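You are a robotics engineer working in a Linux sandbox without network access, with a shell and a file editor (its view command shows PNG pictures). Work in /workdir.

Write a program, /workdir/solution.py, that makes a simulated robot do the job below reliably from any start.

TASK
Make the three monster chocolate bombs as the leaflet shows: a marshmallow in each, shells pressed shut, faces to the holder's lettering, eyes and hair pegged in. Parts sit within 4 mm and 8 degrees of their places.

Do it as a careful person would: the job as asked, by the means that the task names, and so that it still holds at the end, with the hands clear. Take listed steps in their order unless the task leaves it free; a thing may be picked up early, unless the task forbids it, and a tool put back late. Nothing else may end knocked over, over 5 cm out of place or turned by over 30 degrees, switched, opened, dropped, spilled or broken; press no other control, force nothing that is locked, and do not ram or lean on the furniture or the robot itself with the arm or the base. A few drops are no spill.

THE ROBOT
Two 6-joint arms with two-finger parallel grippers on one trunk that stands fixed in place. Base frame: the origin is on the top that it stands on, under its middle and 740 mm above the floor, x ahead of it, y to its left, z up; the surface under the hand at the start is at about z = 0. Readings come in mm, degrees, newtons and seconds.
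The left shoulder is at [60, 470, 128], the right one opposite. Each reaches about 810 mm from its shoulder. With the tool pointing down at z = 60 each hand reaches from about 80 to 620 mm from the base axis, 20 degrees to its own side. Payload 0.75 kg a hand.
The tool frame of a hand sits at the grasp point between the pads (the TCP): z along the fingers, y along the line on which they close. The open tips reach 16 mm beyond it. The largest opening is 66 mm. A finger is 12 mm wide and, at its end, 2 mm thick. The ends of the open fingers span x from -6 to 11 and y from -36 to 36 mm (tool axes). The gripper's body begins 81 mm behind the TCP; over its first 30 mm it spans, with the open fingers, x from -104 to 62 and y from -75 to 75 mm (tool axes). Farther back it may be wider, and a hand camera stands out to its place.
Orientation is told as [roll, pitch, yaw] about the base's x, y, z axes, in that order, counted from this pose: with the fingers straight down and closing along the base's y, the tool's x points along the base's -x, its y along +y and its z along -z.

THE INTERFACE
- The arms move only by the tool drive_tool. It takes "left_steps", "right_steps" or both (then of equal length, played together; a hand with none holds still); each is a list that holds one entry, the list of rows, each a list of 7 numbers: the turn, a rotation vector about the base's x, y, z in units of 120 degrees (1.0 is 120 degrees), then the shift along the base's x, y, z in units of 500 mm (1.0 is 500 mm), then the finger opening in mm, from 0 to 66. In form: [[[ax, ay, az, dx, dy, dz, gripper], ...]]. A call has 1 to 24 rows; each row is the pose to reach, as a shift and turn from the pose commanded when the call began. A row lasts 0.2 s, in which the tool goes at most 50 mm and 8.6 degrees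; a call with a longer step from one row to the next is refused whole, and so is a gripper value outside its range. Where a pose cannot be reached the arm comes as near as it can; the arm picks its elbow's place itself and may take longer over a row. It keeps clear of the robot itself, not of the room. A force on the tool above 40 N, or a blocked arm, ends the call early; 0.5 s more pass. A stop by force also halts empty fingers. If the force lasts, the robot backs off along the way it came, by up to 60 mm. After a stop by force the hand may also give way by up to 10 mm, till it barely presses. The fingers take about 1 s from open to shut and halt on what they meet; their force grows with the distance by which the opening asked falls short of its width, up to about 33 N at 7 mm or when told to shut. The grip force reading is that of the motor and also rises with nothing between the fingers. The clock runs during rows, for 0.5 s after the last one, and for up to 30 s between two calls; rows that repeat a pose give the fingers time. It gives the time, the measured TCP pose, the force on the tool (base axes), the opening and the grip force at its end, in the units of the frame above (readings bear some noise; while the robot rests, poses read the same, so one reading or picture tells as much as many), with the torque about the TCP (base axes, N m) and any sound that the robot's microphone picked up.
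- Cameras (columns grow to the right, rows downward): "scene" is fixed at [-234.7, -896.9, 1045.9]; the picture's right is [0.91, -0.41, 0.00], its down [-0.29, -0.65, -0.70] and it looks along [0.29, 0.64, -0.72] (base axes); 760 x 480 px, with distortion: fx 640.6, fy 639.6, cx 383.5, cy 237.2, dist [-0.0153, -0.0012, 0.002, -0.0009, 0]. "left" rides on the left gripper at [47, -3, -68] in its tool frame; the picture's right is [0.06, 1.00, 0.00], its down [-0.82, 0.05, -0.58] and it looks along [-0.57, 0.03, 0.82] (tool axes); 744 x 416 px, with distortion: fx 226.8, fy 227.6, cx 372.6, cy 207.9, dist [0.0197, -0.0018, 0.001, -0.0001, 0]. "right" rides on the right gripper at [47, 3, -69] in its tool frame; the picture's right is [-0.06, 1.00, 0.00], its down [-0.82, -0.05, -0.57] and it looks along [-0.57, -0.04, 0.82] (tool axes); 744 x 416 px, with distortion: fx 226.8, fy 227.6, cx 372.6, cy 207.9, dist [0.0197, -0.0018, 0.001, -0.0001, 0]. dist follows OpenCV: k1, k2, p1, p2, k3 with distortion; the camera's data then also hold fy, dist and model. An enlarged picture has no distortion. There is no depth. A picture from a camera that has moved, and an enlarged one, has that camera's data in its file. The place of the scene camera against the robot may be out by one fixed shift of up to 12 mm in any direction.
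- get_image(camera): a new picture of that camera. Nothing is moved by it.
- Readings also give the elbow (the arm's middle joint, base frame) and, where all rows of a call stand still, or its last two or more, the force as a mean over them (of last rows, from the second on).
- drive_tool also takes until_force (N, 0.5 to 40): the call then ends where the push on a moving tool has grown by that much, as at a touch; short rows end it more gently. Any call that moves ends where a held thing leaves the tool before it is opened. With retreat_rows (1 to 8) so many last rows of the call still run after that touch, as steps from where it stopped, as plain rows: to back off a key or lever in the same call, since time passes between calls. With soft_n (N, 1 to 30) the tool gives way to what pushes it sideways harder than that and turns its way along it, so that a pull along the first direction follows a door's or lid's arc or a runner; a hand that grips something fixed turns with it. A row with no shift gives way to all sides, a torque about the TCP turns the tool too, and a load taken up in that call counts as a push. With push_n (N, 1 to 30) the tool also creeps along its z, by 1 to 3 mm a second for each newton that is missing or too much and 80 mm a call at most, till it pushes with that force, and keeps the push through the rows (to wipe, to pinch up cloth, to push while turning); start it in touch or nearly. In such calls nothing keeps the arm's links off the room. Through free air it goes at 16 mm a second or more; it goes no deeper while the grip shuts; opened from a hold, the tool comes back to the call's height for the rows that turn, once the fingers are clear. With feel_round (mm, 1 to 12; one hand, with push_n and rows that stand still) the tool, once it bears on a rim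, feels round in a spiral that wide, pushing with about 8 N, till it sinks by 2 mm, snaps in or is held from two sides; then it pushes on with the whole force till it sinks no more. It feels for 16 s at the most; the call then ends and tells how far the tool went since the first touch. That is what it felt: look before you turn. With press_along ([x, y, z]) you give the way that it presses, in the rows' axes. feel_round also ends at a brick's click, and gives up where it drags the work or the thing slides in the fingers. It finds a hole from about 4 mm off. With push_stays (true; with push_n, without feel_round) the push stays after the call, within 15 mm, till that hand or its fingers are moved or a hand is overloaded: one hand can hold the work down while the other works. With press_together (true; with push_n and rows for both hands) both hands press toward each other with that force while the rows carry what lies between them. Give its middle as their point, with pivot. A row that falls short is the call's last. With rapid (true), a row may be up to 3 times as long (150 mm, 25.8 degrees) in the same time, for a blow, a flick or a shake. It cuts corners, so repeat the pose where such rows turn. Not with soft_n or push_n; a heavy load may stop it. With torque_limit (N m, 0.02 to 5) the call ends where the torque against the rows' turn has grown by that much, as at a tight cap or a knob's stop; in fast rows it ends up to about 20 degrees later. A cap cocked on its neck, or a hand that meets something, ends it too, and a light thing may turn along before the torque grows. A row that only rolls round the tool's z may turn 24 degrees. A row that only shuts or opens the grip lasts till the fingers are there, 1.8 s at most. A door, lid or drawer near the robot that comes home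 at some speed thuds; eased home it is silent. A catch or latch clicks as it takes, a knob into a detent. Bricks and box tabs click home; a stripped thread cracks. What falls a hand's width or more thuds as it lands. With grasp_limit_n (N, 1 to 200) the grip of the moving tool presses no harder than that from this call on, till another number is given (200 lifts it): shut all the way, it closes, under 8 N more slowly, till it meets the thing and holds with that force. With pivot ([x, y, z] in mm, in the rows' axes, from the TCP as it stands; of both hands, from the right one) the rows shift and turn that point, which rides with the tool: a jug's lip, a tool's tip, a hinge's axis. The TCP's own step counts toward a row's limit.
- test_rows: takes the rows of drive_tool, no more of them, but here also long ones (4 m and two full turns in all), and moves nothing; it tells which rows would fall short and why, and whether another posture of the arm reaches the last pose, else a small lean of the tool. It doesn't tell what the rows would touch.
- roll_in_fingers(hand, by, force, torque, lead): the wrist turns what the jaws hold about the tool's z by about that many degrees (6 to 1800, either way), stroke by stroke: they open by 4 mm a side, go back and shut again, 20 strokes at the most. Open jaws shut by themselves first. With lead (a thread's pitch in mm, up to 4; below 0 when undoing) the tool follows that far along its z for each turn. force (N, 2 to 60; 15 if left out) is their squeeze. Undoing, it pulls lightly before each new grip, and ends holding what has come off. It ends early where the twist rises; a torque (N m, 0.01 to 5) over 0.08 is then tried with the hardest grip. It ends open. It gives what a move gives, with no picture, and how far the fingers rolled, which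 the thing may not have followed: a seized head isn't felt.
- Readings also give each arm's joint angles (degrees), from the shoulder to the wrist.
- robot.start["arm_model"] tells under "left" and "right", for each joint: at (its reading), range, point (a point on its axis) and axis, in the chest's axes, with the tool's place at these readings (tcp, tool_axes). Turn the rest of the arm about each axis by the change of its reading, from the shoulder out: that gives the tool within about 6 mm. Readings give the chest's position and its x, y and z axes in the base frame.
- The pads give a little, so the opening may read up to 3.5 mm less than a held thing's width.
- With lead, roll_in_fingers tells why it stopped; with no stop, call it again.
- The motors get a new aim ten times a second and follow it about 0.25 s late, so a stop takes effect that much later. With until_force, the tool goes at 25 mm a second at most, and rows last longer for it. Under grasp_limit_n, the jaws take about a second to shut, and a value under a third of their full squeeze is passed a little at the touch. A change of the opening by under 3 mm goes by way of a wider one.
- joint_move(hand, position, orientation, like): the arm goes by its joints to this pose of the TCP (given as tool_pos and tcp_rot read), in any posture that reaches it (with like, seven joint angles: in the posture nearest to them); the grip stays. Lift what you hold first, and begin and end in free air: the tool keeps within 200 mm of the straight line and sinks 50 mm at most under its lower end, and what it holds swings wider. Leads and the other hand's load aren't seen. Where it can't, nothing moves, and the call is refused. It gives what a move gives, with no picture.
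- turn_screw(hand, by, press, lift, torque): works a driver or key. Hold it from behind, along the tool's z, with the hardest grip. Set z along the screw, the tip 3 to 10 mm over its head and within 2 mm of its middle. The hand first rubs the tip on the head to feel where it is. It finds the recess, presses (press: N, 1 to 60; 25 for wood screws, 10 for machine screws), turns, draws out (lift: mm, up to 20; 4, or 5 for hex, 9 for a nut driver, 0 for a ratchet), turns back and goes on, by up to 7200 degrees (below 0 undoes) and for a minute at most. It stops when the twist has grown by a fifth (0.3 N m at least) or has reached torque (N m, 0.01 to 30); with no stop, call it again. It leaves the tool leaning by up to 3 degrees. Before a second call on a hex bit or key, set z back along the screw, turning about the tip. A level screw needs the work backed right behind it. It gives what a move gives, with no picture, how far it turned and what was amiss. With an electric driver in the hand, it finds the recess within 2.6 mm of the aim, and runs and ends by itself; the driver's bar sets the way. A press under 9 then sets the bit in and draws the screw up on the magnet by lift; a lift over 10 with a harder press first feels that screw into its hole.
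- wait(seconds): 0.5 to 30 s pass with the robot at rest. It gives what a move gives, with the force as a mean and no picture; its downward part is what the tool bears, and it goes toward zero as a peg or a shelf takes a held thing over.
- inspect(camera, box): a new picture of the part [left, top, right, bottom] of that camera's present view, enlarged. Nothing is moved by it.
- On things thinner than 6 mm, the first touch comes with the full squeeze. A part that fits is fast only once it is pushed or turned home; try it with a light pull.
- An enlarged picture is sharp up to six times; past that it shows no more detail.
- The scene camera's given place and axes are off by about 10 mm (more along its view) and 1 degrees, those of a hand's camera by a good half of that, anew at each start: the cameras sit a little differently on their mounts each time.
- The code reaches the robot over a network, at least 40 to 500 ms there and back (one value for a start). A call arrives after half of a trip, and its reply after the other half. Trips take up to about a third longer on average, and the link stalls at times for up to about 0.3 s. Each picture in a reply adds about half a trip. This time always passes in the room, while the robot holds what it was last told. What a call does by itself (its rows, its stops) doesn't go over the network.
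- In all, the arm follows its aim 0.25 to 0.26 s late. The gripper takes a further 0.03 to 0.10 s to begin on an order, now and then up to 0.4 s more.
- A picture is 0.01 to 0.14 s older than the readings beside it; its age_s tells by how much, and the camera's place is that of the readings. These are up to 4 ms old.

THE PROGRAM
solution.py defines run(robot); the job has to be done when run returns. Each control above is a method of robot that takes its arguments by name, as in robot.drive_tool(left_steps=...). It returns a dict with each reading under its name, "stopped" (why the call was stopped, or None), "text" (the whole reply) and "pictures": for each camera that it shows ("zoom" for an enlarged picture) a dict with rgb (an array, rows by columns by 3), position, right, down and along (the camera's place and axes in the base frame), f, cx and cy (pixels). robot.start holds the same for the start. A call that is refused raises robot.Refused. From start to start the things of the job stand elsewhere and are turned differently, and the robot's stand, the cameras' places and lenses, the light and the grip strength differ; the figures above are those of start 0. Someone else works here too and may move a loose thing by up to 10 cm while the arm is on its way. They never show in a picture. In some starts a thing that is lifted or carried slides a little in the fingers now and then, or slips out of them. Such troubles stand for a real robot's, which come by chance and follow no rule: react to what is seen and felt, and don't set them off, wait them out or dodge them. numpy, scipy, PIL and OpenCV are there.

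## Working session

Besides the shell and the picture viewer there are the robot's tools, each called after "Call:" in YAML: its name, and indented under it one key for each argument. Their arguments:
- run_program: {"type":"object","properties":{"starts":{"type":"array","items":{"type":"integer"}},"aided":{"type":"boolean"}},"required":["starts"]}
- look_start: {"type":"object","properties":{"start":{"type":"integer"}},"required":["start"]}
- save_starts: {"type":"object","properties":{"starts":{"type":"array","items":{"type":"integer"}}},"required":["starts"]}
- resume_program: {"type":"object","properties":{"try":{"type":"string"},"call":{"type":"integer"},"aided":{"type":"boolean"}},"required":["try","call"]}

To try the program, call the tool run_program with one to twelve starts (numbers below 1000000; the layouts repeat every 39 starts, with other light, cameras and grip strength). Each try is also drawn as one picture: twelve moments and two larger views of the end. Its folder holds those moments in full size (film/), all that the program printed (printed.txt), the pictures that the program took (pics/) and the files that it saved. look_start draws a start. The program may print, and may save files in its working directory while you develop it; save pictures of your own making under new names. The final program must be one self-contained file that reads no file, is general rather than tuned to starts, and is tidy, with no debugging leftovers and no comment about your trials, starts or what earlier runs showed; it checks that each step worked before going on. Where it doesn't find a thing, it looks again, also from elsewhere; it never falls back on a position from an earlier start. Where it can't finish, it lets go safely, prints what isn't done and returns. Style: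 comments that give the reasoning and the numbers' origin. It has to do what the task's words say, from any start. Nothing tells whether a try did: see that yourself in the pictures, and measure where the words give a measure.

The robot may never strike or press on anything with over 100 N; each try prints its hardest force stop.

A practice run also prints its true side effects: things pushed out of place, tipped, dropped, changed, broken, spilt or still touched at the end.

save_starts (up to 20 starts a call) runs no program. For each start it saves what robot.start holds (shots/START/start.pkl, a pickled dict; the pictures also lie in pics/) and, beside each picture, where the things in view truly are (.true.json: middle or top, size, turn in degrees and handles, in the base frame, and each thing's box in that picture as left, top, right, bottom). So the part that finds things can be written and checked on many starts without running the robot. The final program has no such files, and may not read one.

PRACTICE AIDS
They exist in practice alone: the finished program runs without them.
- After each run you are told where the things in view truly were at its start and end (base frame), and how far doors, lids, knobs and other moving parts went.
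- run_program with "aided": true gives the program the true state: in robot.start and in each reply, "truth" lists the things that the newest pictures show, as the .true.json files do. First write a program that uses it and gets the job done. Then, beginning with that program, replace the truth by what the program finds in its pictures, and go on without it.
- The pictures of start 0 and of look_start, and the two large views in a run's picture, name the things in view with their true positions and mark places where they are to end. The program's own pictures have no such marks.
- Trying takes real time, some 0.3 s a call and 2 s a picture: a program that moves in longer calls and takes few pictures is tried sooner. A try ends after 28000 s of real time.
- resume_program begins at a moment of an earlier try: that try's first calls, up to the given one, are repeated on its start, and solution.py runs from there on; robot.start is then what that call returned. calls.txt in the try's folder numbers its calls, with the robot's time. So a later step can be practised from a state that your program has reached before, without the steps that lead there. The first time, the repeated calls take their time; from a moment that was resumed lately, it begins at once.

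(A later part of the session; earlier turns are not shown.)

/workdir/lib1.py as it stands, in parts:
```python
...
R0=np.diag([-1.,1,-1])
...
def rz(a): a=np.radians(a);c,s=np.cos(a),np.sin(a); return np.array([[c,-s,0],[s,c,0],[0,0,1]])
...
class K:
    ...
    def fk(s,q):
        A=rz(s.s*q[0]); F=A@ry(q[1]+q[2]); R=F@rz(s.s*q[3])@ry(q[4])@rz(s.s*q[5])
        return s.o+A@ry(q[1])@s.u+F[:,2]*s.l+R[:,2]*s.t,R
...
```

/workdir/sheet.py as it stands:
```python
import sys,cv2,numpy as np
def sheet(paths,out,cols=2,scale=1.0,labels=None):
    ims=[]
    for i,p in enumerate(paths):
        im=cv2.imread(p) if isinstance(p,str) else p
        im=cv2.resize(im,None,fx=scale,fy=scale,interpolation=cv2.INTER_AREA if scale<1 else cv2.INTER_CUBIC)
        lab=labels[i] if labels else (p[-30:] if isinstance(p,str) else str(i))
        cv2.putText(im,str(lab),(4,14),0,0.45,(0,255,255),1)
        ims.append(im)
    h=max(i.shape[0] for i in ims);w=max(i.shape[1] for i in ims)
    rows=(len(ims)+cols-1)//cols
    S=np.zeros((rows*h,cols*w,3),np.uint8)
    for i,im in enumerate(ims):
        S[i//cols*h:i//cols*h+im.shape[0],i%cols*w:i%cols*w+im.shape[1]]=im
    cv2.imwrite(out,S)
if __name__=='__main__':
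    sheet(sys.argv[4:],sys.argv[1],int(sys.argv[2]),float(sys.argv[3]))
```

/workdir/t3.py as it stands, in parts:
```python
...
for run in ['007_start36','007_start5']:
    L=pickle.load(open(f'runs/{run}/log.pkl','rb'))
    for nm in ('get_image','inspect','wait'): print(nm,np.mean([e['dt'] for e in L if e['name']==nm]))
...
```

View /workdir/v/s1.png

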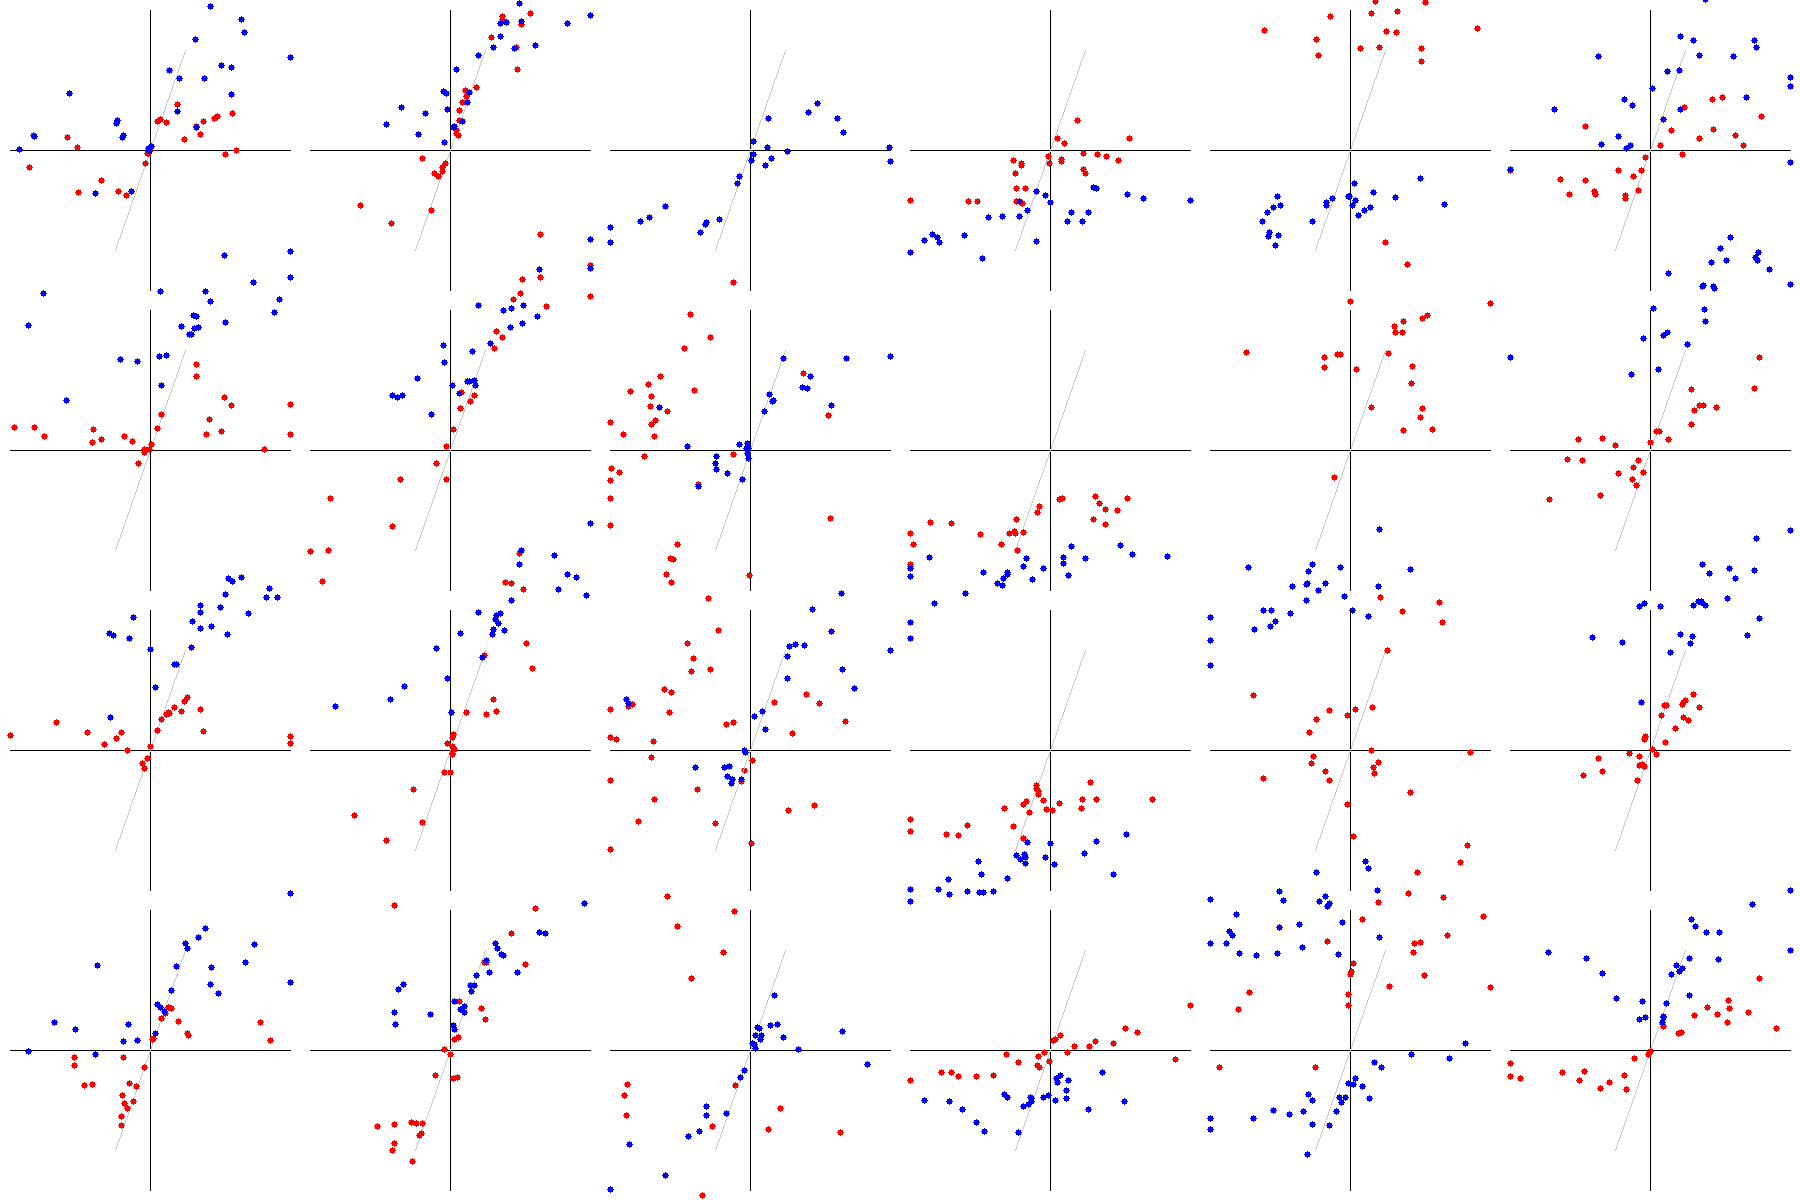

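```bash
cd /workdir; cat > t4.py <<'E'
import pickle,numpy as np,sys
from lib1 import *
L=pickle.load(open(f'runs/007_start5/log.pkl','rb'))
h='left';k=K(h)
E=[e for e in L if h+'_steps' in e['kw'] or e['name']=='wait']
prev=None
for i,e in enumerate(E):
    if i>90: break
    pc,Rc=k.fk(e['qc'][h]);p,R=k.fk(e['q'][h])
    if prev and (i<40 and i%3==0 or i>60 or e['name']=='wait'):
        print(i,e['tag'],len(e['kw'].get(h+'_steps',[[]])[0]),round(e['r']['clock']-prev['r']['clock'],1),'dc',e['qc'][h]-prev['qc'][h],'lag',e['qc'][h]-e['q'][h],(pc-p).round(1),Rot.from_matrix(Rc@R.T).as_rotvec(degrees=True).round(1),[x[:80] for x in e['r']['text'].split('\n') if 'short' in x or 'reach' in x])
    prev=e
print(set(kk for e in L for kk in e['r']))
E
python3 t4.py
```

```text
3 None 4 1.7 dc [0. 0. 0. 0. 0. 0.] lag [ 1.52 -0.23  1.88 -1.11 -1.18  1.46] [-2.9 -0.9 -9. ] [1.2 0.1 0. ] []
6 None 7 2.1 dc [  2.93 -20.53  32.01  11.41 -26.38  38.72] lag [-0.52 -0.91  1.32  2.05 -2.   -1.68] [-0.8 -1.3  2.1] [-2.2  0.5 -0.2] []
9 None 22 5.0 dc [-10.23 -16.66  18.05   5.68  -8.81 154.78] lag [ 0.09 -0.34 -0.32 -0.8   0.1   0.98] [2.  0.4 4.7] [-0.2 -0.8  0.8] []
12 None 24 5.4 dc [ 13.78   2.88   7.86 -25.14  -7.28 202.27] lag [-0.49  0.58  0.52  1.38 -1.3  -0.6 ] [ 0.1 -2.4 -7.3] [-0.7  1.2  0.1] []
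15 None 9 2.4 dc [ 27.51  -6.8    6.69 -42.76   1.1   -9.82] lag [-0.14 -0.4  -0.52  0.17  0.3  -0.18] [ 0.8 -0.5  6.1] [-0.6 -0.   0. ] []
18 None 6 1.7 dc [-3.55  1.23 -0.99  3.95 -1.18 35.65] lag [-0.72  0.45 -0.27  1.49 -0.84 -0.79] [ 4.2 -2.5 -1.4] [-1.4  0.6  0.2] []
21 None 24 5.6 dc [  5.19 -31.42  48.99  -5.2  -34.62 195.45] lag [-0.12 -0.61  0.53  0.96 -0.48 -0.56] [-2.2 -0.1  2.7] [-0.9  0.4 -0.2] []
24 None 14 3.4 dc [ -15.26    9.07   -4.36    6.96    5.9  -115.44] lag [ 0.21  1.35 -2.01 -0.55  0.85 -0.37] [ 1.9 -2.2 -2.7] [ 0.4 -0.3 -0.7] []
27 None 6 1.8 dc [-2.03 -1.32 -0.06  3.51 -0.65 39.57] lag [-0.76 -2.78  4.7   1.55 -4.1   0.92] [ 2.4  0.8 -0.1] [-2.6  0.3  0.6] []
30 None 24 5.4 dc [-10.59 -12.17  27.78   6.47 -24.22 180.63] lag [-0.49 -0.29 -0.71  0.75  0.27 -0.06] [ 2.9 -0.4  7.3] [-1.1  0.1  0.4] []
33 None 7 2.0 dc [  6.5   -0.95   0.99 -10.26   0.07 -39.17] lag [ 0.37 -2.39  2.71 -1.39 -3.83  1.52] [ 0.2 -3.   9. ] [-3.5 -1.7 -1.2] []
36 fric 1 0.8 dc [ 0.54  0.83  1.02  2.02  0.74 -0.25] lag [ 0.37  0.95 -1.62 -0.32  0.99 -0.15] [-1.5 -2.3 -0.6] [ 0.4 -0.1 -0.5] []
39 fric 2 0.9 dc [ 4.08 -0.91 -0.44  2.18 -0.82  1.16] lag [ 0.13  0.35 -0.49 -0.49 -0.18  0.48] [ 1.3 -1.7 -0.8] [-0.1 -0.6  0.4] []
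60 wait 0 5.6 dc [0. 0. 0. 0. 0. 0.] lag [ 0.22  0.13 -0.17 -0.68  0.31  0.5 ] [-0.   0.6 -0.4] [ 0.5 -0.5  0.4] []
61 None 10 2.6 dc [-27.64 -66.02  88.28  -0.99 -22.88 -27.34] lag [ 1.06  0.23  0.99 -1.23 -1.11  1.37] [-0.8  0.3 -6. ] [ 1.  -0.6  0. ] []
62 fric 1 0.7 dc [ 2.28  1.16 -1.5   1.36  1.54 -0.22] lag [ 1.52  1.27 -0.33 -1.14 -1.11  1.07] [ 3.2 -5.5 -3.7] [ 0.8 -0.8 -0.7] []
63 fric 1 0.8 dc [-2.67 -4.55  1.88 -0.89 -3.27  1.71] lag [ 0.32  0.43  1.04 -1.11 -1.5   1.14] [ 2.   1.5 -7.1] [ 0.8 -0.6  0.6] []
64 fric 1 0.7 dc [-0.16  2.91  1.61 -2.07  2.29 -0.54] lag [ 0.63  1.75  0.8  -1.39 -1.41  0.98] [  2.6   0.9 -10.9] [ 1.8  0.1 -0. ] []
65 fric 3 1.2 dc [ 1.73 -0.53 -4.27  2.37 -1.76 -1.27] lag [ 1.68  1.16  0.46 -1.04 -2.04  1.44] [ 2.3 -6.4 -7.1] [ 0.5 -0.9 -0.4] []
66 fric 1 0.7 dc [0.92 2.73 0.84 1.04 1.44 0.05] lag [ 1.72  1.54  1.05 -0.93 -1.53  1.48] [ -1.9  -3.7 -12. ] [ 1.4  0.3 -0.4] []
67 fric 1 0.8 dc [-2.19 -1.48  1.56 -1.95  0.16  0.03] lag [ 1.33  0.37  1.56 -1.44 -1.97  1.86] [-0.8 -0.1 -9.5] [ 1.1 -0.8  0.2] []
68 fric 1 0.7 dc [ 0.93  2.71 -1.14  3.63 -0.05 -0.14] lag [ 1.71  1.61  0.21 -0.85 -1.78  1.76] [ 1.8 -6.5 -8.1] [ 0.8 -0.4 -0.1] []
69 fric 3 1.2 dc [-0.26 -2.91 -0.09 -4.61 -0.91 -0.29] lag [ 1.38  0.63  0.33 -1.4  -2.05  1.48] [ 4.2 -4.4 -4.2] [ 0.4 -1.7 -0.2] []
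70 fric 1 0.8 dc [0.79 0.82 1.46 0.7  0.61 1.56] lag [ 1.56  1.37  1.41 -1.07 -1.74  2.12] [ -1.8  -2.1 -12.7] [1.5 0.2 0.3] []
71 fric 1 0.8 dc [ 0.45 -1.43 -0.28 -0.54 -1.62 -1.25] lag [ 1.43  0.71  1.04 -1.41 -1.85  1.15] [ 0.8 -2.2 -8.1] [ 1.  -0.9 -0.6] []
72 fric 3 1.2 dc [0.01 0.61 1.28 2.73 1.64 1.98] lag [ 1.22  1.35  1.18 -0.91 -1.73  1.31] [ -0.6  -1.7 -11.5] [ 1.3  0.1 -0.1] []
73 fric 3 1.1 dc [-2.25  0.21 -1.33 -2.   -0.28 -1.46] lag [ 1.15  1.2  -0.01 -1.3  -1.41  1.47] [ 4.2 -3.4 -4.9] [ 0.9 -0.9 -0. ] []
74 fric 1 0.8 dc [ 0.06 -0.27 -0.63  0.34  0.45 -0.08] lag [ 1.29  0.93 -0.27 -1.05 -1.23  1.48] [ 3.8 -4.8 -2.5] [ 0.5 -1.  -0.1] []
75 fric 1 0.7 dc [ 1.53 -1.33  0.13  0.92  1.75  0.72] lag [ 1.37  1.01 -0.03 -1.08 -1.18  1.52] [ 2.7 -4.2 -4. ] [ 0.8 -0.8 -0.1] []
76 fric 1 0.8 dc [-1.36  3.33  3.01 -1.29 -3.64 -3.16] lag [ 1.01  2.26  0.62 -1.42 -1.93  1.12] [  3.6  -1.6 -12.3] [ 1.7 -0.  -0.3] []
77 fric 1 0.8 dc [ 2.4  -1.46 -2.19 -0.49  2.76 -1.91] lag [ 1.62  1.38 -0.18 -1.43 -1.88  1.07] [ 5.3 -6.1 -4.8] [ 0.7 -1.4 -0.9] []
78 fric 3 1.1 dc [-2.21 -1.09  0.52  0.2  -1.55  3.79] lag [ 1.11  1.16  0.39 -1.29 -1.81  2.2 ] [ 3.9 -3.  -6.6] [ 0.9 -0.9  0.8] []
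79 fric 1 0.8 dc [-0.37  0.82 -0.64  0.66 -0.09  0.24] lag [ 0.85  1.85 -0.29 -0.92 -1.5   1.72] [ 5.8 -4.6 -6.1] [ 0.8 -0.5  0.6] []
80 fric 1 0.8 dc [-0.16 -0.6  -0.3   0.22  0.62  0.54] lag [ 0.85  1.21 -0.17 -1.14 -1.51  1.81] [ 5.6 -3.5 -4.1] [ 0.6 -1.   0.7] []
81 fric 1 0.7 dc [ 0.89  0.56 -0.57  0.29  0.82 -0.6 ] lag [ 1.24  1.49 -0.18 -1.09 -1.46  1.14] [ 4.5 -4.9 -5.3] [ 0.8 -0.7 -0.3] []
82 fric 4 1.4 dc [ 2.42 -3.19 -3.34 -3.21 -2.05 -0.85] lag [ 1.53  0.51  0.5  -1.52 -1.94  1.43] [ 3.1 -4.7 -4. ] [ 0.4 -1.6 -0.4] []
83 fric 2 1.1 dc [-2.69  2.46  4.21  3.34  1.61  1.55] lag [ 1.16  1.94  0.99 -1.24 -2.05  1.79] [  2.5  -2.3 -13. ] [1.5 0.  0.4] []
84 fric 1 0.7 dc [ 0.29  0.11  0.07 -0.78 -0.03 -0.21] lag [ 1.44  2.    0.93 -1.43 -2.03  1.44] [  2.4  -2.9 -12.8] [ 1.7 -0.1 -0.3] []
85 fric 1 0.8 dc [-0.27  1.6  -1.43 -0.52 -1.22 -1.68] lag [ 1.03  1.72 -0.3  -1.25 -1.65  0.48] [ 6.4 -4.8 -5.7] [ 0.8 -0.9 -0.9] []
86 fric 1 0.8 dc [ 1.18 -0.42  1.37  0.51  1.01  0.76] lag [ 1.15  1.31  0.71 -1.05 -1.57  1.44] [ 1.3 -2.4 -9. ] [ 1.1 -0.3  0. ] []
87 wait 0 5.6 dc [0. 0. 0. 0. 0. 0.] lag [ 1.18  1.32  0.66 -1.27 -1.81  1.51] [ 2.6 -2.5 -8.8] [ 1.1 -0.6  0. ] []
88 None 4 1.3 dc [-18.41  -7.48 -10.6    0.05  16.8   13.64] lag [ 0.59  0.24 -0.08 -1.01 -0.67  1.05] [ 3.3  0.3 -0.5] [ 0.8 -0.8  0.5] []
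89 wait 0 142.5 dc [0. 0. 0. 0. 0. 0.] lag [ 0.74  0.74  0.55 -0.92 -0.87  0.7 ] [ 2.6 -0.4 -5.6] [1.  0.1 0. ] []
90 wait 0 30.7 dc [0. 0. 0. 0. 0. 0.] lag [ 0.74  0.74  0.55 -0.92 -0.87  0.7 ] [ 2.6 -0.4 -5.6] [1.  0.1 0. ] []
{'left_contact_force', 'right_tcp_rot', '2.50 times; it has an f, cx and cy of its own', 'right_tool_pos', 'left_tool_pos', 'left_ft_torque', 'right_elbow', 'left_gripper_force', 'chest axes', "left joints allow a turn about the tool's z of", 'left_tcp_rot', 'stopped', 'clock', 'left_mean force', 'right_ft_torque', 'taken', 'left_elbow', "right joints allow a turn about the tool's z of", 'left_joint angles', 'right_gripper_force', 'right_mean force', 'chest position', 'truth', 'left_finger_gap', 'right_joint angles', 'text', 'right_finger_gap', 'right_contact_force'}
```

```bash
cd /workdir; cat > t5.py <<'E'
import pickle,numpy as np,cv2
from sheet import sheet
L=pickle.load(open(f'runs/007_start36/log.pkl','rb'))
ims=[]
for e in L:
    if e['tag'] in('finger','fingerfull') and e['kw']['camera']=='left':
        im=list(e['pics'].values())[0]['rgb'][:,:,::-1]
        ims.append((255*(im/255.)**.55).astype(np.uint8))
sheet(ims,'v/s1.png',2,1.25)
E
python3 t5.py
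```

```text
(no output)
```

View /workdir/v/s1.png

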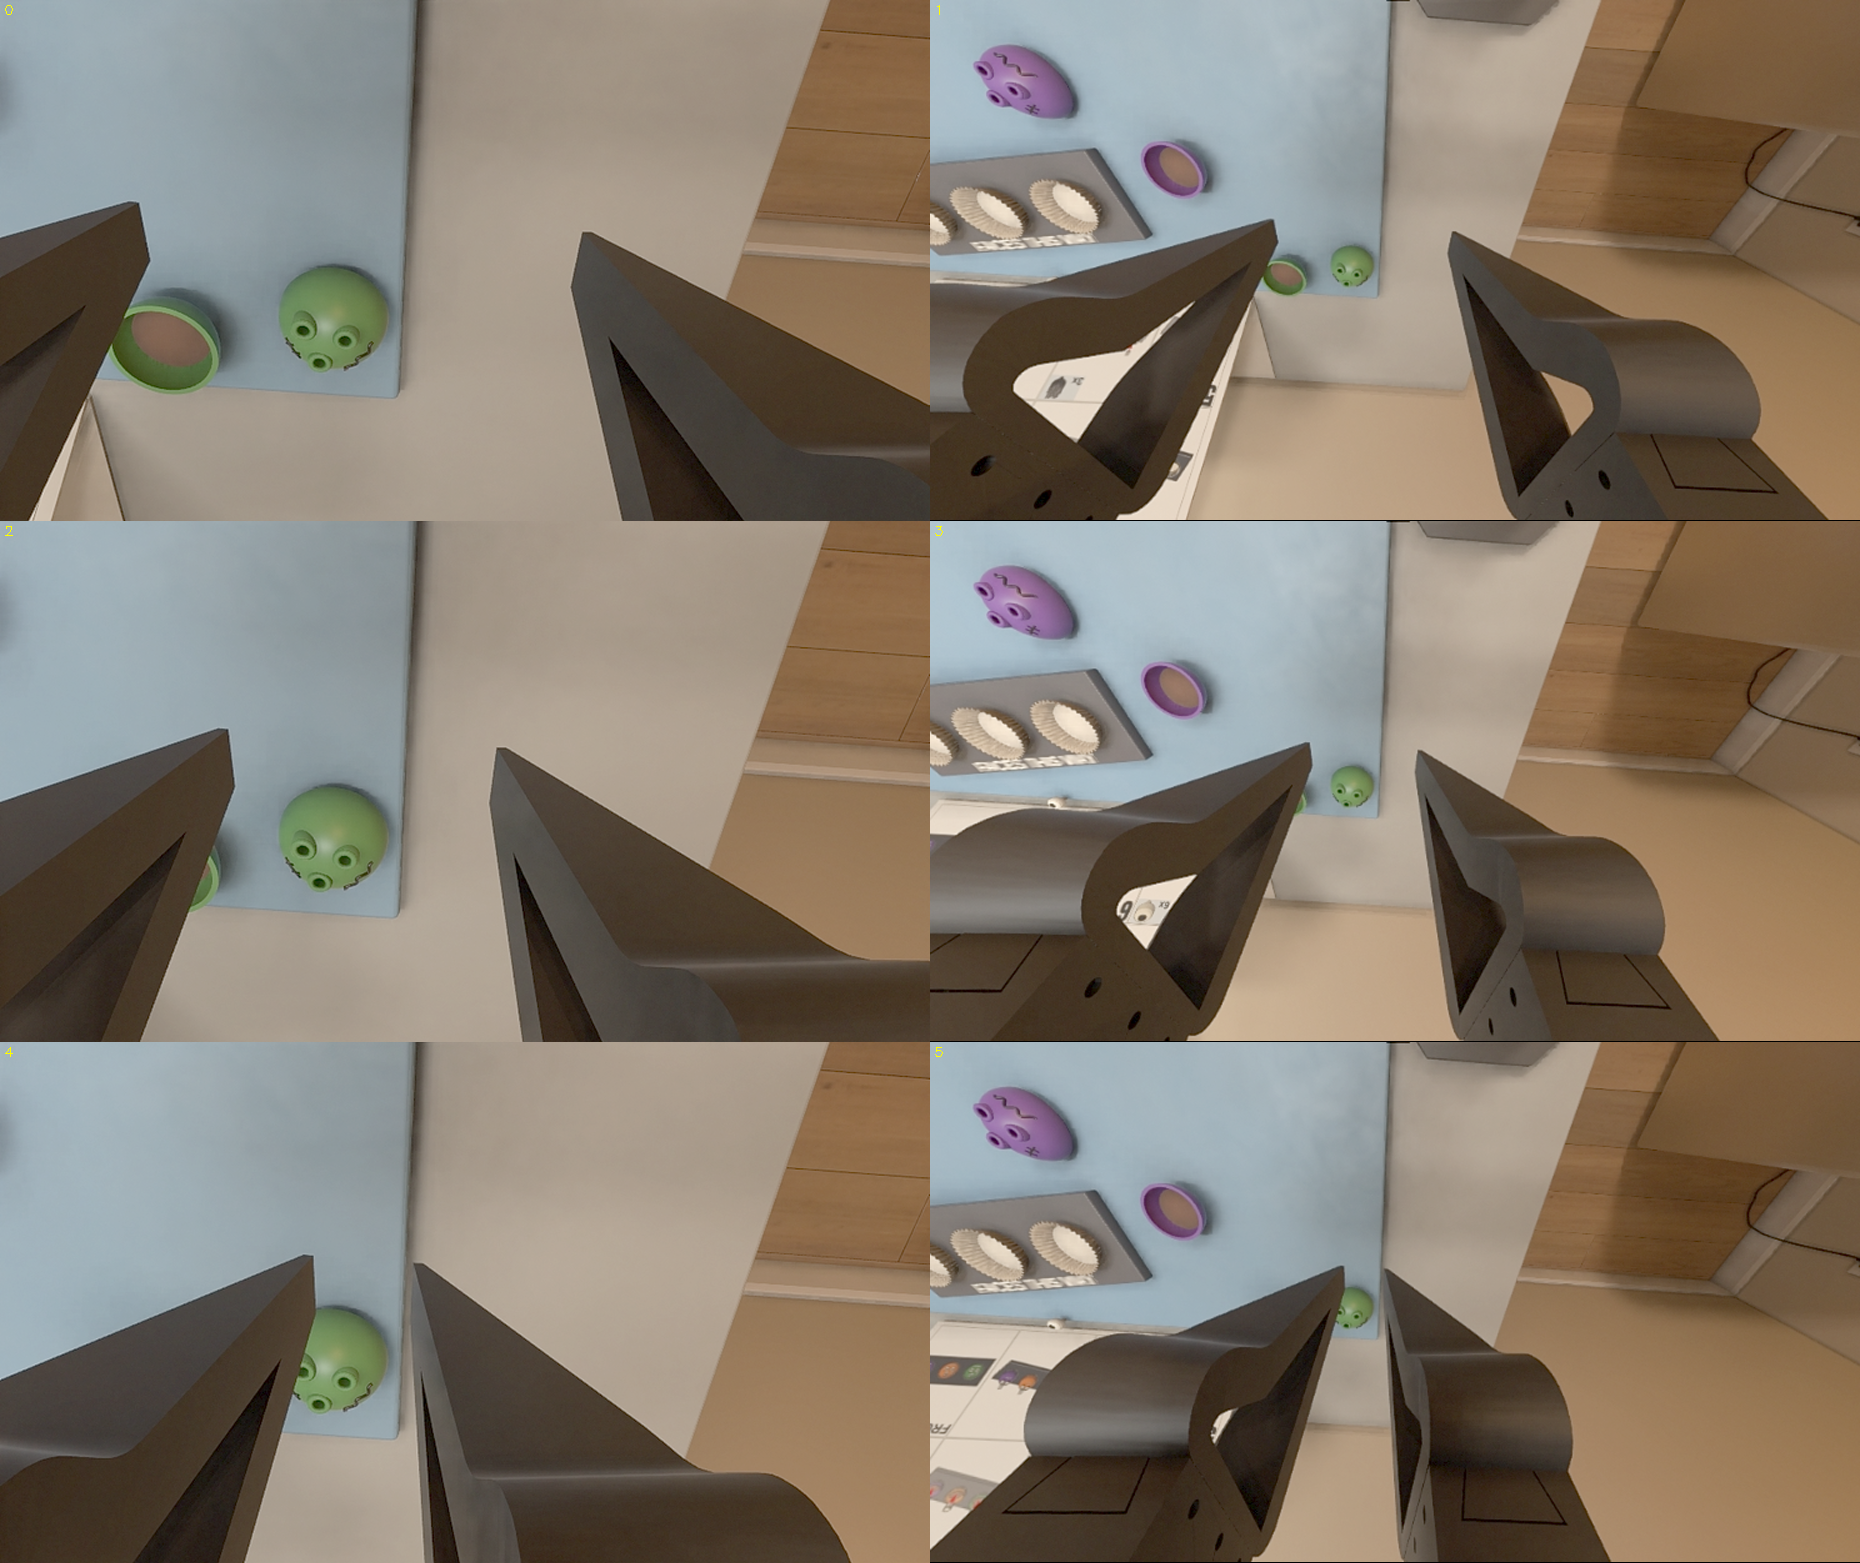

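```bash
cd /workdir; cat > vis0.py <<'E'
import numpy as np, cv2
from scipy.spatial.transform import Rotation as Rot
from scipy.optimize import least_squares
from lib1 import rpy,rx,ry,rz,K,tool
def rv(v): return Rot.from_rotvec(v,degrees=True).as_matrix()
def unit(v): v=np.asarray(v,float); return v/np.linalg.norm(v,axis=-1,keepdims=True)
class View:
    def __init__(s,p):
        rgb=p['rgb']; s.f,s.cx,s.cy=p['f'],p['cx'],p['cy']; s.h,s.w=rgb.shape[:2]
        s.valid=np.ones(rgb.shape[:2],np.uint8)
        if 'dist' in p:
            Km=np.array([[s.f,0,s.cx],[0,p['fy'],s.cy],[0,0,1]]); Kn=Km.copy(); Kn[1,1]=s.f
            m=cv2.initUndistortRectifyMap(Km,np.array(p['dist']),None,Kn,(s.w,s.h),cv2.CV_32FC1)
            rgb=cv2.remap(rgb,*m,cv2.INTER_LINEAR,borderMode=cv2.BORDER_REPLICATE); s.valid=cv2.remap(s.valid,*m,cv2.INTER_NEAREST)
        s.valid[:2]=s.valid[-2:]=0; s.valid[:,:2]=s.valid[:,-2:]=0
        s.rgb=rgb; s.c=np.array(p['position'],float); s.R=Rot.from_matrix(np.array([p['right'],p['down'],p['along']]).T).as_matrix()
        s.log=np.log(cv2.GaussianBlur(rgb.astype(np.float32),(0,0),.6)+8)
        s.lum=s.log.mean(2); s.blue=s.log[...,2]-s.log[...,0]
    def pix(s,D): return D[...,:2]/np.maximum(D[...,2:],1e-3)*s.f+[s.cx,s.cy]
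    def project(s,X): return s.pix((np.asarray(X)-s.c)@s.R)
def sample(img,u): 
    u=np.asarray(u,np.float32); return cv2.remap(img,u[...,0],u[...,1],cv2.INTER_LINEAR,borderMode=cv2.BORDER_REPLICATE)
def edges(img,valid,u,n,half,signed=True):
    t=np.arange(-half-1,half+2)
    P=u[:,None]+t[None,:,None]*n[:,None]; T=n[:,None,::-1]*[1,-1]
    v=(sample(img,P)+sample(img,P+T)+sample(img,P-T))/3
    g=(v[:,2:]-v[:,:-2])/2
    if g.ndim==3: g=np.linalg.norm(g,axis=2)
    elif not signed: g=abs(g)
    ok=cv2.remap(valid,P[...,0].astype(np.float32),P[...,1].astype(np.float32),cv2.INTER_NEAREST)>0
    g=g*(ok[:,2:]&ok[:,:-2])
    k=np.argmax((g*np.exp(-.5*(t[1:-1]/half)**2))[:,1:-1],1)+1; i=np.arange(len(u))
    a,b,c=g[i,k-1],g[i,k],g[i,k+1]
    d=np.clip((a-c)/np.minimum(2*(a-2*b+c),-1e-9),-.6,.6)
    return t[1:-1][k]+d,b*((b>=a)&(b>=c))*ok[:,half+1]
def draw(v,pts,scale=1,gam=.7):
    im=cv2.resize((255*(v.rgb[:,:,::-1]/255.)**gam).astype(np.uint8),None,fx=scale,fy=scale,interpolation=cv2.INTER_CUBIC)
    for P,col in zip(pts,[(0,255,0),(0,0,255),(255,0,255),(0,255,255),(255,255,0)]*9):
        for p in np.reshape(P,(-1,2)):
            if abs(p).max()<5000: cv2.circle(im,tuple(((p+.5)*scale*16-8).astype(int)),12,col,-1,cv2.LINE_AA,4)
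    return im
E
cat > fing.py <<'E'
import pickle
from vis0 import *
from sheet import sheet
# finger outline model in the tool frame, y outward from the pad
def model(g):
    xb,zc,th,ax,ay,bx=g   # tip edge from (xb,16) to (-6,zc)
    A=np.array([xb,th,16]);B=np.array([xb,0,16]);C=np.array([-6,0,zc])
    A0=A+np.array([ax,ay,-1])*32; C0=C+np.array([bx,0,-1])*45
    return [(A0,A,14),(A,B,2),(B,C,7),(C,C0,14)]
def pts(g,gap):
    X=[];T=[];S=[]
    for sg in (1,-1):
        for a,b,n in model(g):
            t=((np.arange(n)+1)/(n+1))[:,None]
            X.append((a+(b-a)*t+[0,gap/2,0])*[1,sg,1]);T.append(np.tile(unit(b-a)*[1,sg,1],(n,1)));S.append([sg]*n)
    return np.vstack(X),np.vstack(T),np.concatenate(S)
def nominal(h):
    sg=1 if h=='left' else -1
    return np.array([47,-2.85*sg,-68.25]),Rot.from_euler('xyz',[0,-35.1,-3.43*sg],degrees=True).as_matrix()@rz(90)
if __name__=='__main__':
    cams=[]
    for run in ['007_start36','007_start5']:
        L=pickle.load(open(f'runs/{run}/log.pkl','rb'))
        for h in('left','right'):
            cams.append((h,[(View(list(e['pics'].values())[0]),e['gap'][h]) for e in L if e['tag']=='finger' and e['kw']['camera']==h]))
    g=np.array([5,16,2,.35,.35,0.]); x=np.r_[g,0,np.zeros(6*len(cams))]
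    def proj(x,i,v,gap):
        c,R=nominal(cams[i][0]); m=x[7+6*i:13+6*i]; X,T,S=pts(x[:6],gap+x[6]); c=c+m[:3];R=rv(m[3:])@R
        u=v.pix((X-c)@R); t=unit(v.pix((X+T*.1-c)@R)-u); return u,t[:,::-1]*[-1,1]*S[:,None]
    for i,(h,V) in enumerate(cams):
        v,gap=V[0]; dark=cv2.morphologyEx((v.rgb.max(2)<.55*np.median(v.rgb[:100].max(2))).astype(np.uint8),cv2.MORPH_OPEN,np.ones((3,3)))
        n,lab=cv2.connectedComponents(dark); tips=[]
        for col in (2,v.w-3):
            k=np.bincount(lab[200:,col][lab[200:,col]>0]).argmax(); yy,xx=np.nonzero(lab==k); j=np.argmin(yy+(-1 if col==2 else 1)*.5*xx); tips.append([xx[j],yy[j]])
        def f(m):
            c,R=nominal(h); return (v.pix((np.array([[5,-33,16],[5,33,16]])-c-m)@R)-tips).ravel()
        x[7+6*i:10+6*i]=least_squares(f,np.zeros(3)).x
    for half in (30,20,12,8,5,3,3):
        M=[]
        for i,(h,V) in enumerate(cams):
            for v,gap in V:
                u,n=proj(x,i,v,gap); d,s=edges(v.lum,v.valid,u,n,half); M.append((i,v,gap,u+d[:,None]*n,n,s>.04))
        def res(x):
            r=[((proj(x,i,v,gap)[0]-e)*n).sum(1)*w for i,v,gap,e,n,w in M]
            m=x[7:].reshape(-1,6)
            return np.concatenate(r+[m[:,3:].ravel()/.6*.3,m[:,:3].ravel()/6*.3])
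        s=least_squares(res,x,loss='soft_l1',f_scale=half/6); x=s.x; print(half,x[:7],np.median(abs(s.fun)))
    print(x[7:].reshape(-1,6))
    sheet([draw(v,[proj(x,i,v,gap)[0]]) for i,v,gap,*_ in M[:6]],'v/s1.png',3,.85)
E
python3 fing.py
```

```text
30 [ 4.88 15.87  0.45  0.2   0.37 -0.12  3.13] 0.7386618097305354
20 [ 4.82 17.06  0.91  0.28  0.28 -0.11  3.11] 0.9409619759209067
12 [ 4.82 17.04  0.84  0.27  0.3  -0.11  2.66] 0.7827756981378884
8 [ 4.58 16.78  0.93  0.26  0.33 -0.12  2.2 ] 0.6112669217290945
5 [ 4.57 16.74  0.98  0.25  0.35 -0.12  1.9 ] 0.33863937680558587
3 [ 4.51 16.53  1.08  0.23  0.38 -0.12  1.52] 0.18066804437249168
3 [ 4.43 16.42  1.15  0.23  0.39 -0.11  1.17] 0.16134849231033532
[[  7.89  10.45 -11.6   -0.2    0.7   -0.97]
 [ -0.41   4.84  -5.32  -0.88  -0.07   0.1 ]
 [  1.96   3.63  -1.44  -0.2   -0.    -0.1 ]
 [ -0.38   2.6   -7.77   0.2   -0.65  -0.21]]
```

View /workdir/v/s1.png

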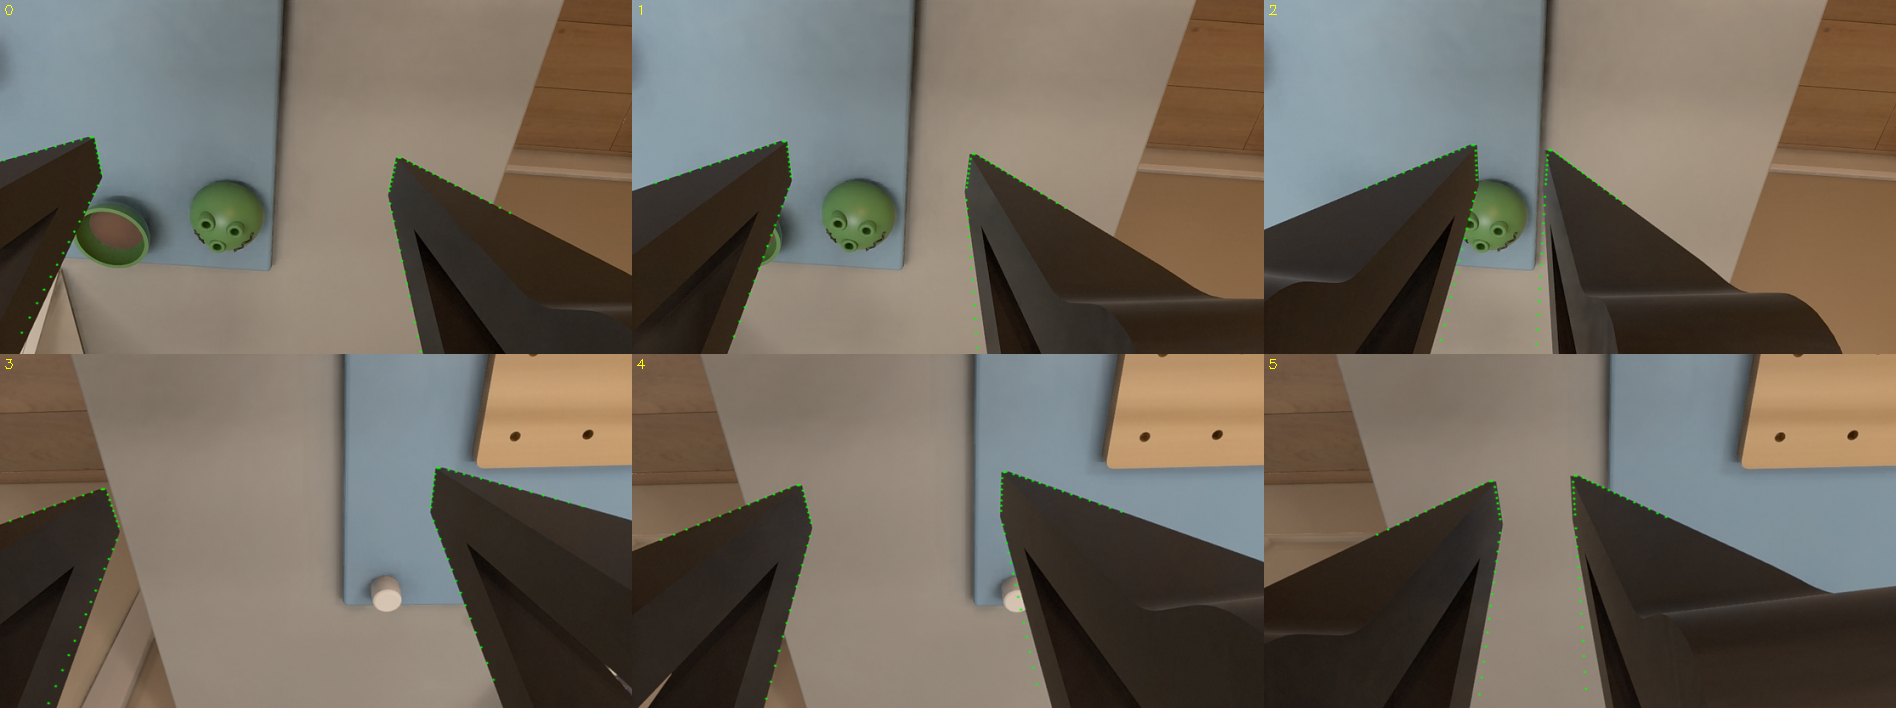

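```bash
cd /workdir; sed -i 's/xb,zc,th,ax,ay,bx=g/xb,zc,th,ax,ay,bx,by,yc=g/; s/C=np.array(\[-6,0,zc\])/C=np.array([-6,yc,zc])/; s/np.array(\[bx,0,-1\])/np.array([bx,by,-1])/; s/g=np.array(\[5,16,2,.35,.35,0.\])/g=np.array([5,16,1.5,.25,.4,0.,.03,0])/; s/x\[7+6\*i:13+6\*i\]/x[9+6*i:15+6*i]/; s/pts(x\[:6\],gap+x\[6\])/pts(x[:8],gap+x[8])/; s/x\[7+6\*i:10+6\*i\]/x[9+6*i:12+6*i]/; s/x\[7:\]/x[9:]/g; s/x\[:7\]/x[:9].round(3).tolist()/; s/(30,20,12,8,5,3,3)/(30,20,20,12,12,8,5,3,3)/' fing.py; python3 fing.py
```

```text
30 [4.892, 17.096, 1.461, 0.208, 0.457, -0.248, 0.081, 0.337, -0.017] 0.3929385091144023
20 [4.505, 17.015, 1.457, 0.207, 0.445, -0.345, 0.098, 0.271, -0.012] 0.32032093377900617
20 [4.479, 16.991, 1.445, 0.204, 0.443, -0.352, 0.098, 0.259, 0.004] 0.27741069048492306
12 [3.973, 16.002, 1.417, 0.206, 0.438, -0.362, 0.103, -0.042, 0.145] 0.2232389987572504
12 [3.911, 15.892, 1.4, 0.206, 0.438, -0.364, 0.104, -0.081, 0.18] 0.20786704144530044
8 [3.791, 15.762, 1.408, 0.206, 0.44, -0.368, 0.105, -0.123, 0.15] 0.18611745847085795
5 [3.827, 15.818, 1.419, 0.204, 0.445, -0.363, 0.103, -0.099, 0.11] 0.16307575364452348
3 [3.832, 15.838, 1.435, 0.203, 0.447, -0.363, 0.103, -0.092, 0.082] 0.13437905941153605
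3 [3.812, 15.787, 1.434, 0.204, 0.444, -0.363, 0.103, -0.1, 0.09] 0.13728384793587062
[[ 7.01 10.65 -9.96 -0.09  0.41 -0.89]
 [-1.94  5.47 -3.88 -0.51  0.07  0.25]
 [ 0.78  3.2   0.05 -0.38 -0.1  -0.23]
 [-1.92  2.82 -6.35  0.34 -0.5  -0.17]]
```

```bash
cd /workdir; cat > hold.py <<'E'
import pickle,sys
from vis0 import *
from sheet import sheet
from fing import nominal
def finger_mask(v,c,R,gap,grow=2):
    m=np.ones((v.h,v.w),np.uint8)
    side=np.array([[4.9,16],[-4.9,16],[-4.9-.363*75,-59],[30,-55],[26,-42],[19,-36],[14,-29]])
    for sg in (1,-1):
        P=[]
        for x,z in side:
            P+= [[x,sg*(gap/2+.103*(16-z)),z],[x,sg*(gap/2+1.43+.444*(16-z)),z]]
        P=np.array(P)
        for idx in ([0,1,2,3,4,5,12,13],[4,5,6,7,8,9,10,11,12,13]):
            D=(P[idx]-c)@R; u=v.pix(np.c_[D[:,:2],np.maximum(D[:,2],3)])
            cv2.fillConvexPoly(m,cv2.convexHull(np.clip(u,-4000,4000).astype(np.int32)),0)
    return cv2.erode(m,np.ones((2*grow+1,2*grow+1),np.uint8))
def holder_pts(g,cam):
    t,L,W,sx,cy,rr,rh,rf=g
    X=[];N=[];kind=[]
    for nx,ny in ((1,0),(-1,0),(0,1),(0,-1)):
        n=np.array([nx,ny,0.]); mid=n*[L/2,W/2,0]; along=np.array([-ny*(L/2-5),nx*(W/2-5),0])
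        s=np.linspace(-1,1,30 if ny else 14)[:,None]
        near=(cam-mid)@n>0
        X.append(mid+s*along+[0,0,0 if near else t]);N.append(np.tile(along,(len(s),1))); kind+=[0]*len(s)
    a=np.linspace(0,2*np.pi,36,endpoint=False)
    for i in (-1,0,1):
        X.append(np.c_[i*sx+rr*np.cos(a),cy+rr*np.sin(a),rh+0*a]);N.append(np.c_[-np.sin(a),np.cos(a),0*a]);kind+=[1]*len(a)
    return np.vstack(X),unit(np.vstack(N)),np.array(kind)
def pn(v,X,T,c,R):
    u=v.pix((X-c)@R); t=unit(v.pix((X+T*.1-c)@R)-u); return u,t[:,::-1]*[1,-1]
MOUNT={('007_start36','left'):[7.01,10.65,-9.96,-.09,.41,-.89],('007_start36','right'):[-1.94,5.47,-3.88,-.51,.07,.25],('007_start5','left'):[.78,3.2,.05,-.38,-.1,-.23],('007_start5','right'):[-1.92,2.82,-6.35,.34,-.5,-.17]}
G=np.array([12,260,100,80,-8,26,28,18.])
def measure(v,c,R,half,g):
    X,T,kind=holder_pts(g,c); u,n=pn(v,X,T,c,R)
    d0,s0=edges(v.blue,v.valid,u,n,half); d1,s1=edges(-v.lum,v.valid,u,n,half)
    d=np.where(kind==0,d0,d1);s=np.where(kind==0,s0/.025,s1/.08)
    # rims only on the far side, where they stand against the plate
    return u+d[:,None]*n,n,(s>1)*np.where(kind==0,1,.3)*(((X-c)@R)[:,2]>20)
def fit(v,c,R,g,halves=(12,8,5,3,2)):
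    for half in halves:
        e,n,w=measure(v,c,R,half,g); X,T,kind=holder_pts(g,c)
        f=lambda m:np.r_[((v.pix((X-c-m[:3])@(rv(m[3:])@R))-e)*n).sum(1)*w,m*.01]
        s=least_squares(f,np.zeros(6),loss='cauchy',f_scale=half/5); c=c+s.x[:3];R=rv(s.x[3:])@R
    return c,R,np.median(abs(s.fun[:-6][w>.5])),(w>.5).sum()
def coarse(v,c,R,g):
    b=cv2.GaussianBlur(v.blue,(0,0),3); gx=cv2.Sobel(b,cv2.CV_32F,1,0)*v.valid;gy=cv2.Sobel(b,cv2.CV_32F,0,1)*v.valid
    X,T,kind=holder_pts(g,c); X=X[kind==0];T=T[kind==0]; best=(-1,)
    for a in range(-6,7,2):
      for dx in range(-30,31,4):
        for dy in range(-30,31,4):
            c2=c+[dx,dy,0];R2=rz(a)@R; u,n=pn(v,X,T,c2,R2); ins=(u[:,0]>0)&(u[:,0]<v.w)&(u[:,1]>0)&(u[:,1]<v.h)
            s=(np.clip(sample(gx,u[None])[0]*n[:,0]+sample(gy,u[None])[0]*n[:,1],-.2,.2)*ins).sum()
            if s>best[0]: best=(s,c2,R2)
    return best[1:]
if __name__=='__main__':
    out=[];ims=[]
    for run,H,yaw in [('007_start36',[357,-11,12],100),('007_start5',[290,8,12],-90)]:
        L=pickle.load(open(f'runs/{run}/log.pkl','rb')); H=np.array(H,float); RH=rz(yaw)
        for e in L:
            if e['tag']!='holder': continue
            h=e['kw']['camera']; v=View(e['pics'][h]); c0,R0=nominal(h); m=np.array(MOUNT[run,h]); cm=c0+m[:3]+[1.1,0,0];Rm=rv(m[3:])@R0
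            v.valid&=finger_mask(v,cm,Rm,66,3)
            p,Rt=K(h).fk(e['q'][h]); c=RH.T@(p+Rt@cm-H);R=RH.T@Rt@Rm
            c,R=coarse(v,c,R,G); c,R,err,n=fit(v,c,R,G)
            out.append(dict(run=run,h=h,v=v,c=c,R=R,err=err,n=n,q=e['q'][h],qc=e['qc'][h],H=H,RH=RH,cm=cm,Rm=Rm))
            Rtrue=RH@R@Rm.T; ptrue=H+RH@c-Rtrue@cm
            if len(out)%6==0:
                print(run,h,e['q'][h].round(),round(err,2),n,ptrue-p,Rot.from_matrix(Rtrue@Rt.T).as_rotvec(degrees=True))
                X,T,kind=holder_pts(G,c); im=draw(v,[pn(v,X,T,c,R)[0]]); im[v.valid==0]//=2; ims.append(im[:300,60:680])
    pickle.dump(out,open('v/hold.pkl','wb')); sheet(ims[:12],'v/s1.png',3,1)
E
time python3 hold.py
```

```text
007_start36 left [ 60.  31.  65.  -2.  84. 124.] nan 0 [-37.63 -42.68 -16.36] [ 11.2  -11.95  -1.98]
007_start36 left [ 60.  31.  57.  -4.  87. -99.] 0.06 7 [-25.58  49.71 -67.69] [-15.12 -24.27  -3.84]
007_start36 left [ 60.  43.  30.  -8. 102.  40.] 0.06 13 [29.62 50.15  7.73] [-1.51  2.66  8.64]
007_start36 right [ 67.  28.  67. -13.  85. -78.] 0.06 21 [-36.59  36.3  -26.57] [-27.56  -7.99  -6.07]
007_start36 right [59.  6. 97. -6. 55. 30.] 0.04 32 [-25.26   6.98  -2.5 ] [ 2.89 -1.04 18.  ]
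007_start36 right [ 43.  36.  53.  22. 101.  72.] 0.14 4 [ 14.86  29.49 -12.96] [ 0.98 20.62  9.78]
007_start36 right [52. 23. 69.  0. 75. 37.] 0.04 28 [-21.37  33.16  11.38] [-0.3   7.01 13.75]
007_start5 left [  72.   37.   54.   -5.   88. -121.] 0.09 4 [  6.96 -23.36  -7.76] [ 1.12  5.83 -6.75]
007_start5 left [ 74.  31.  64. -15.  84.  78.] 0.14 13 [-42.01 -34.75 -23.76] [  5.71 -19.02  -2.48]
007_start5 left [ 67.  38.  39.   2. 108. 152.] 0.09 5 [-18.75  29.86  -7.22] [-18.5   -6.16  -4.23]
007_start5 left [ 80.  28.  68. -31.  83. -99.] 0.07 6 [-28.04 -27.83 -21.28] [  1.68 -11.21  -3.42]
007_start5 right [53. 38. 55. 20. 84. 83.] 0.04 1 [ 54.33  22.75 -26.78] [ -2.17  18.72 -10.51]
007_start5 right [ 68.  28.  60. -13.  96.  76.] 0.32 9 [-39.03 -59.7  -25.84] [10.41 -4.55  2.99]
007_start5 right [ 75.  48.  35. -21. 106. -82.] 0.07 19 [30.76 19.68  7.17] [5.29 3.15 0.35]
numpy/_core/fromnumeric.py:3860: RuntimeWarning: Mean of empty slice.
  return _methods._mean(a, axis=axis, dtype=dtype,
numpy/_core/_methods.py:144: RuntimeWarning: invalid value encountered in scalar divide
  ret = ret.dtype.type(ret / rcount)

real	0m13.145s
user	0m11.745s
sys	0m1.736s
```

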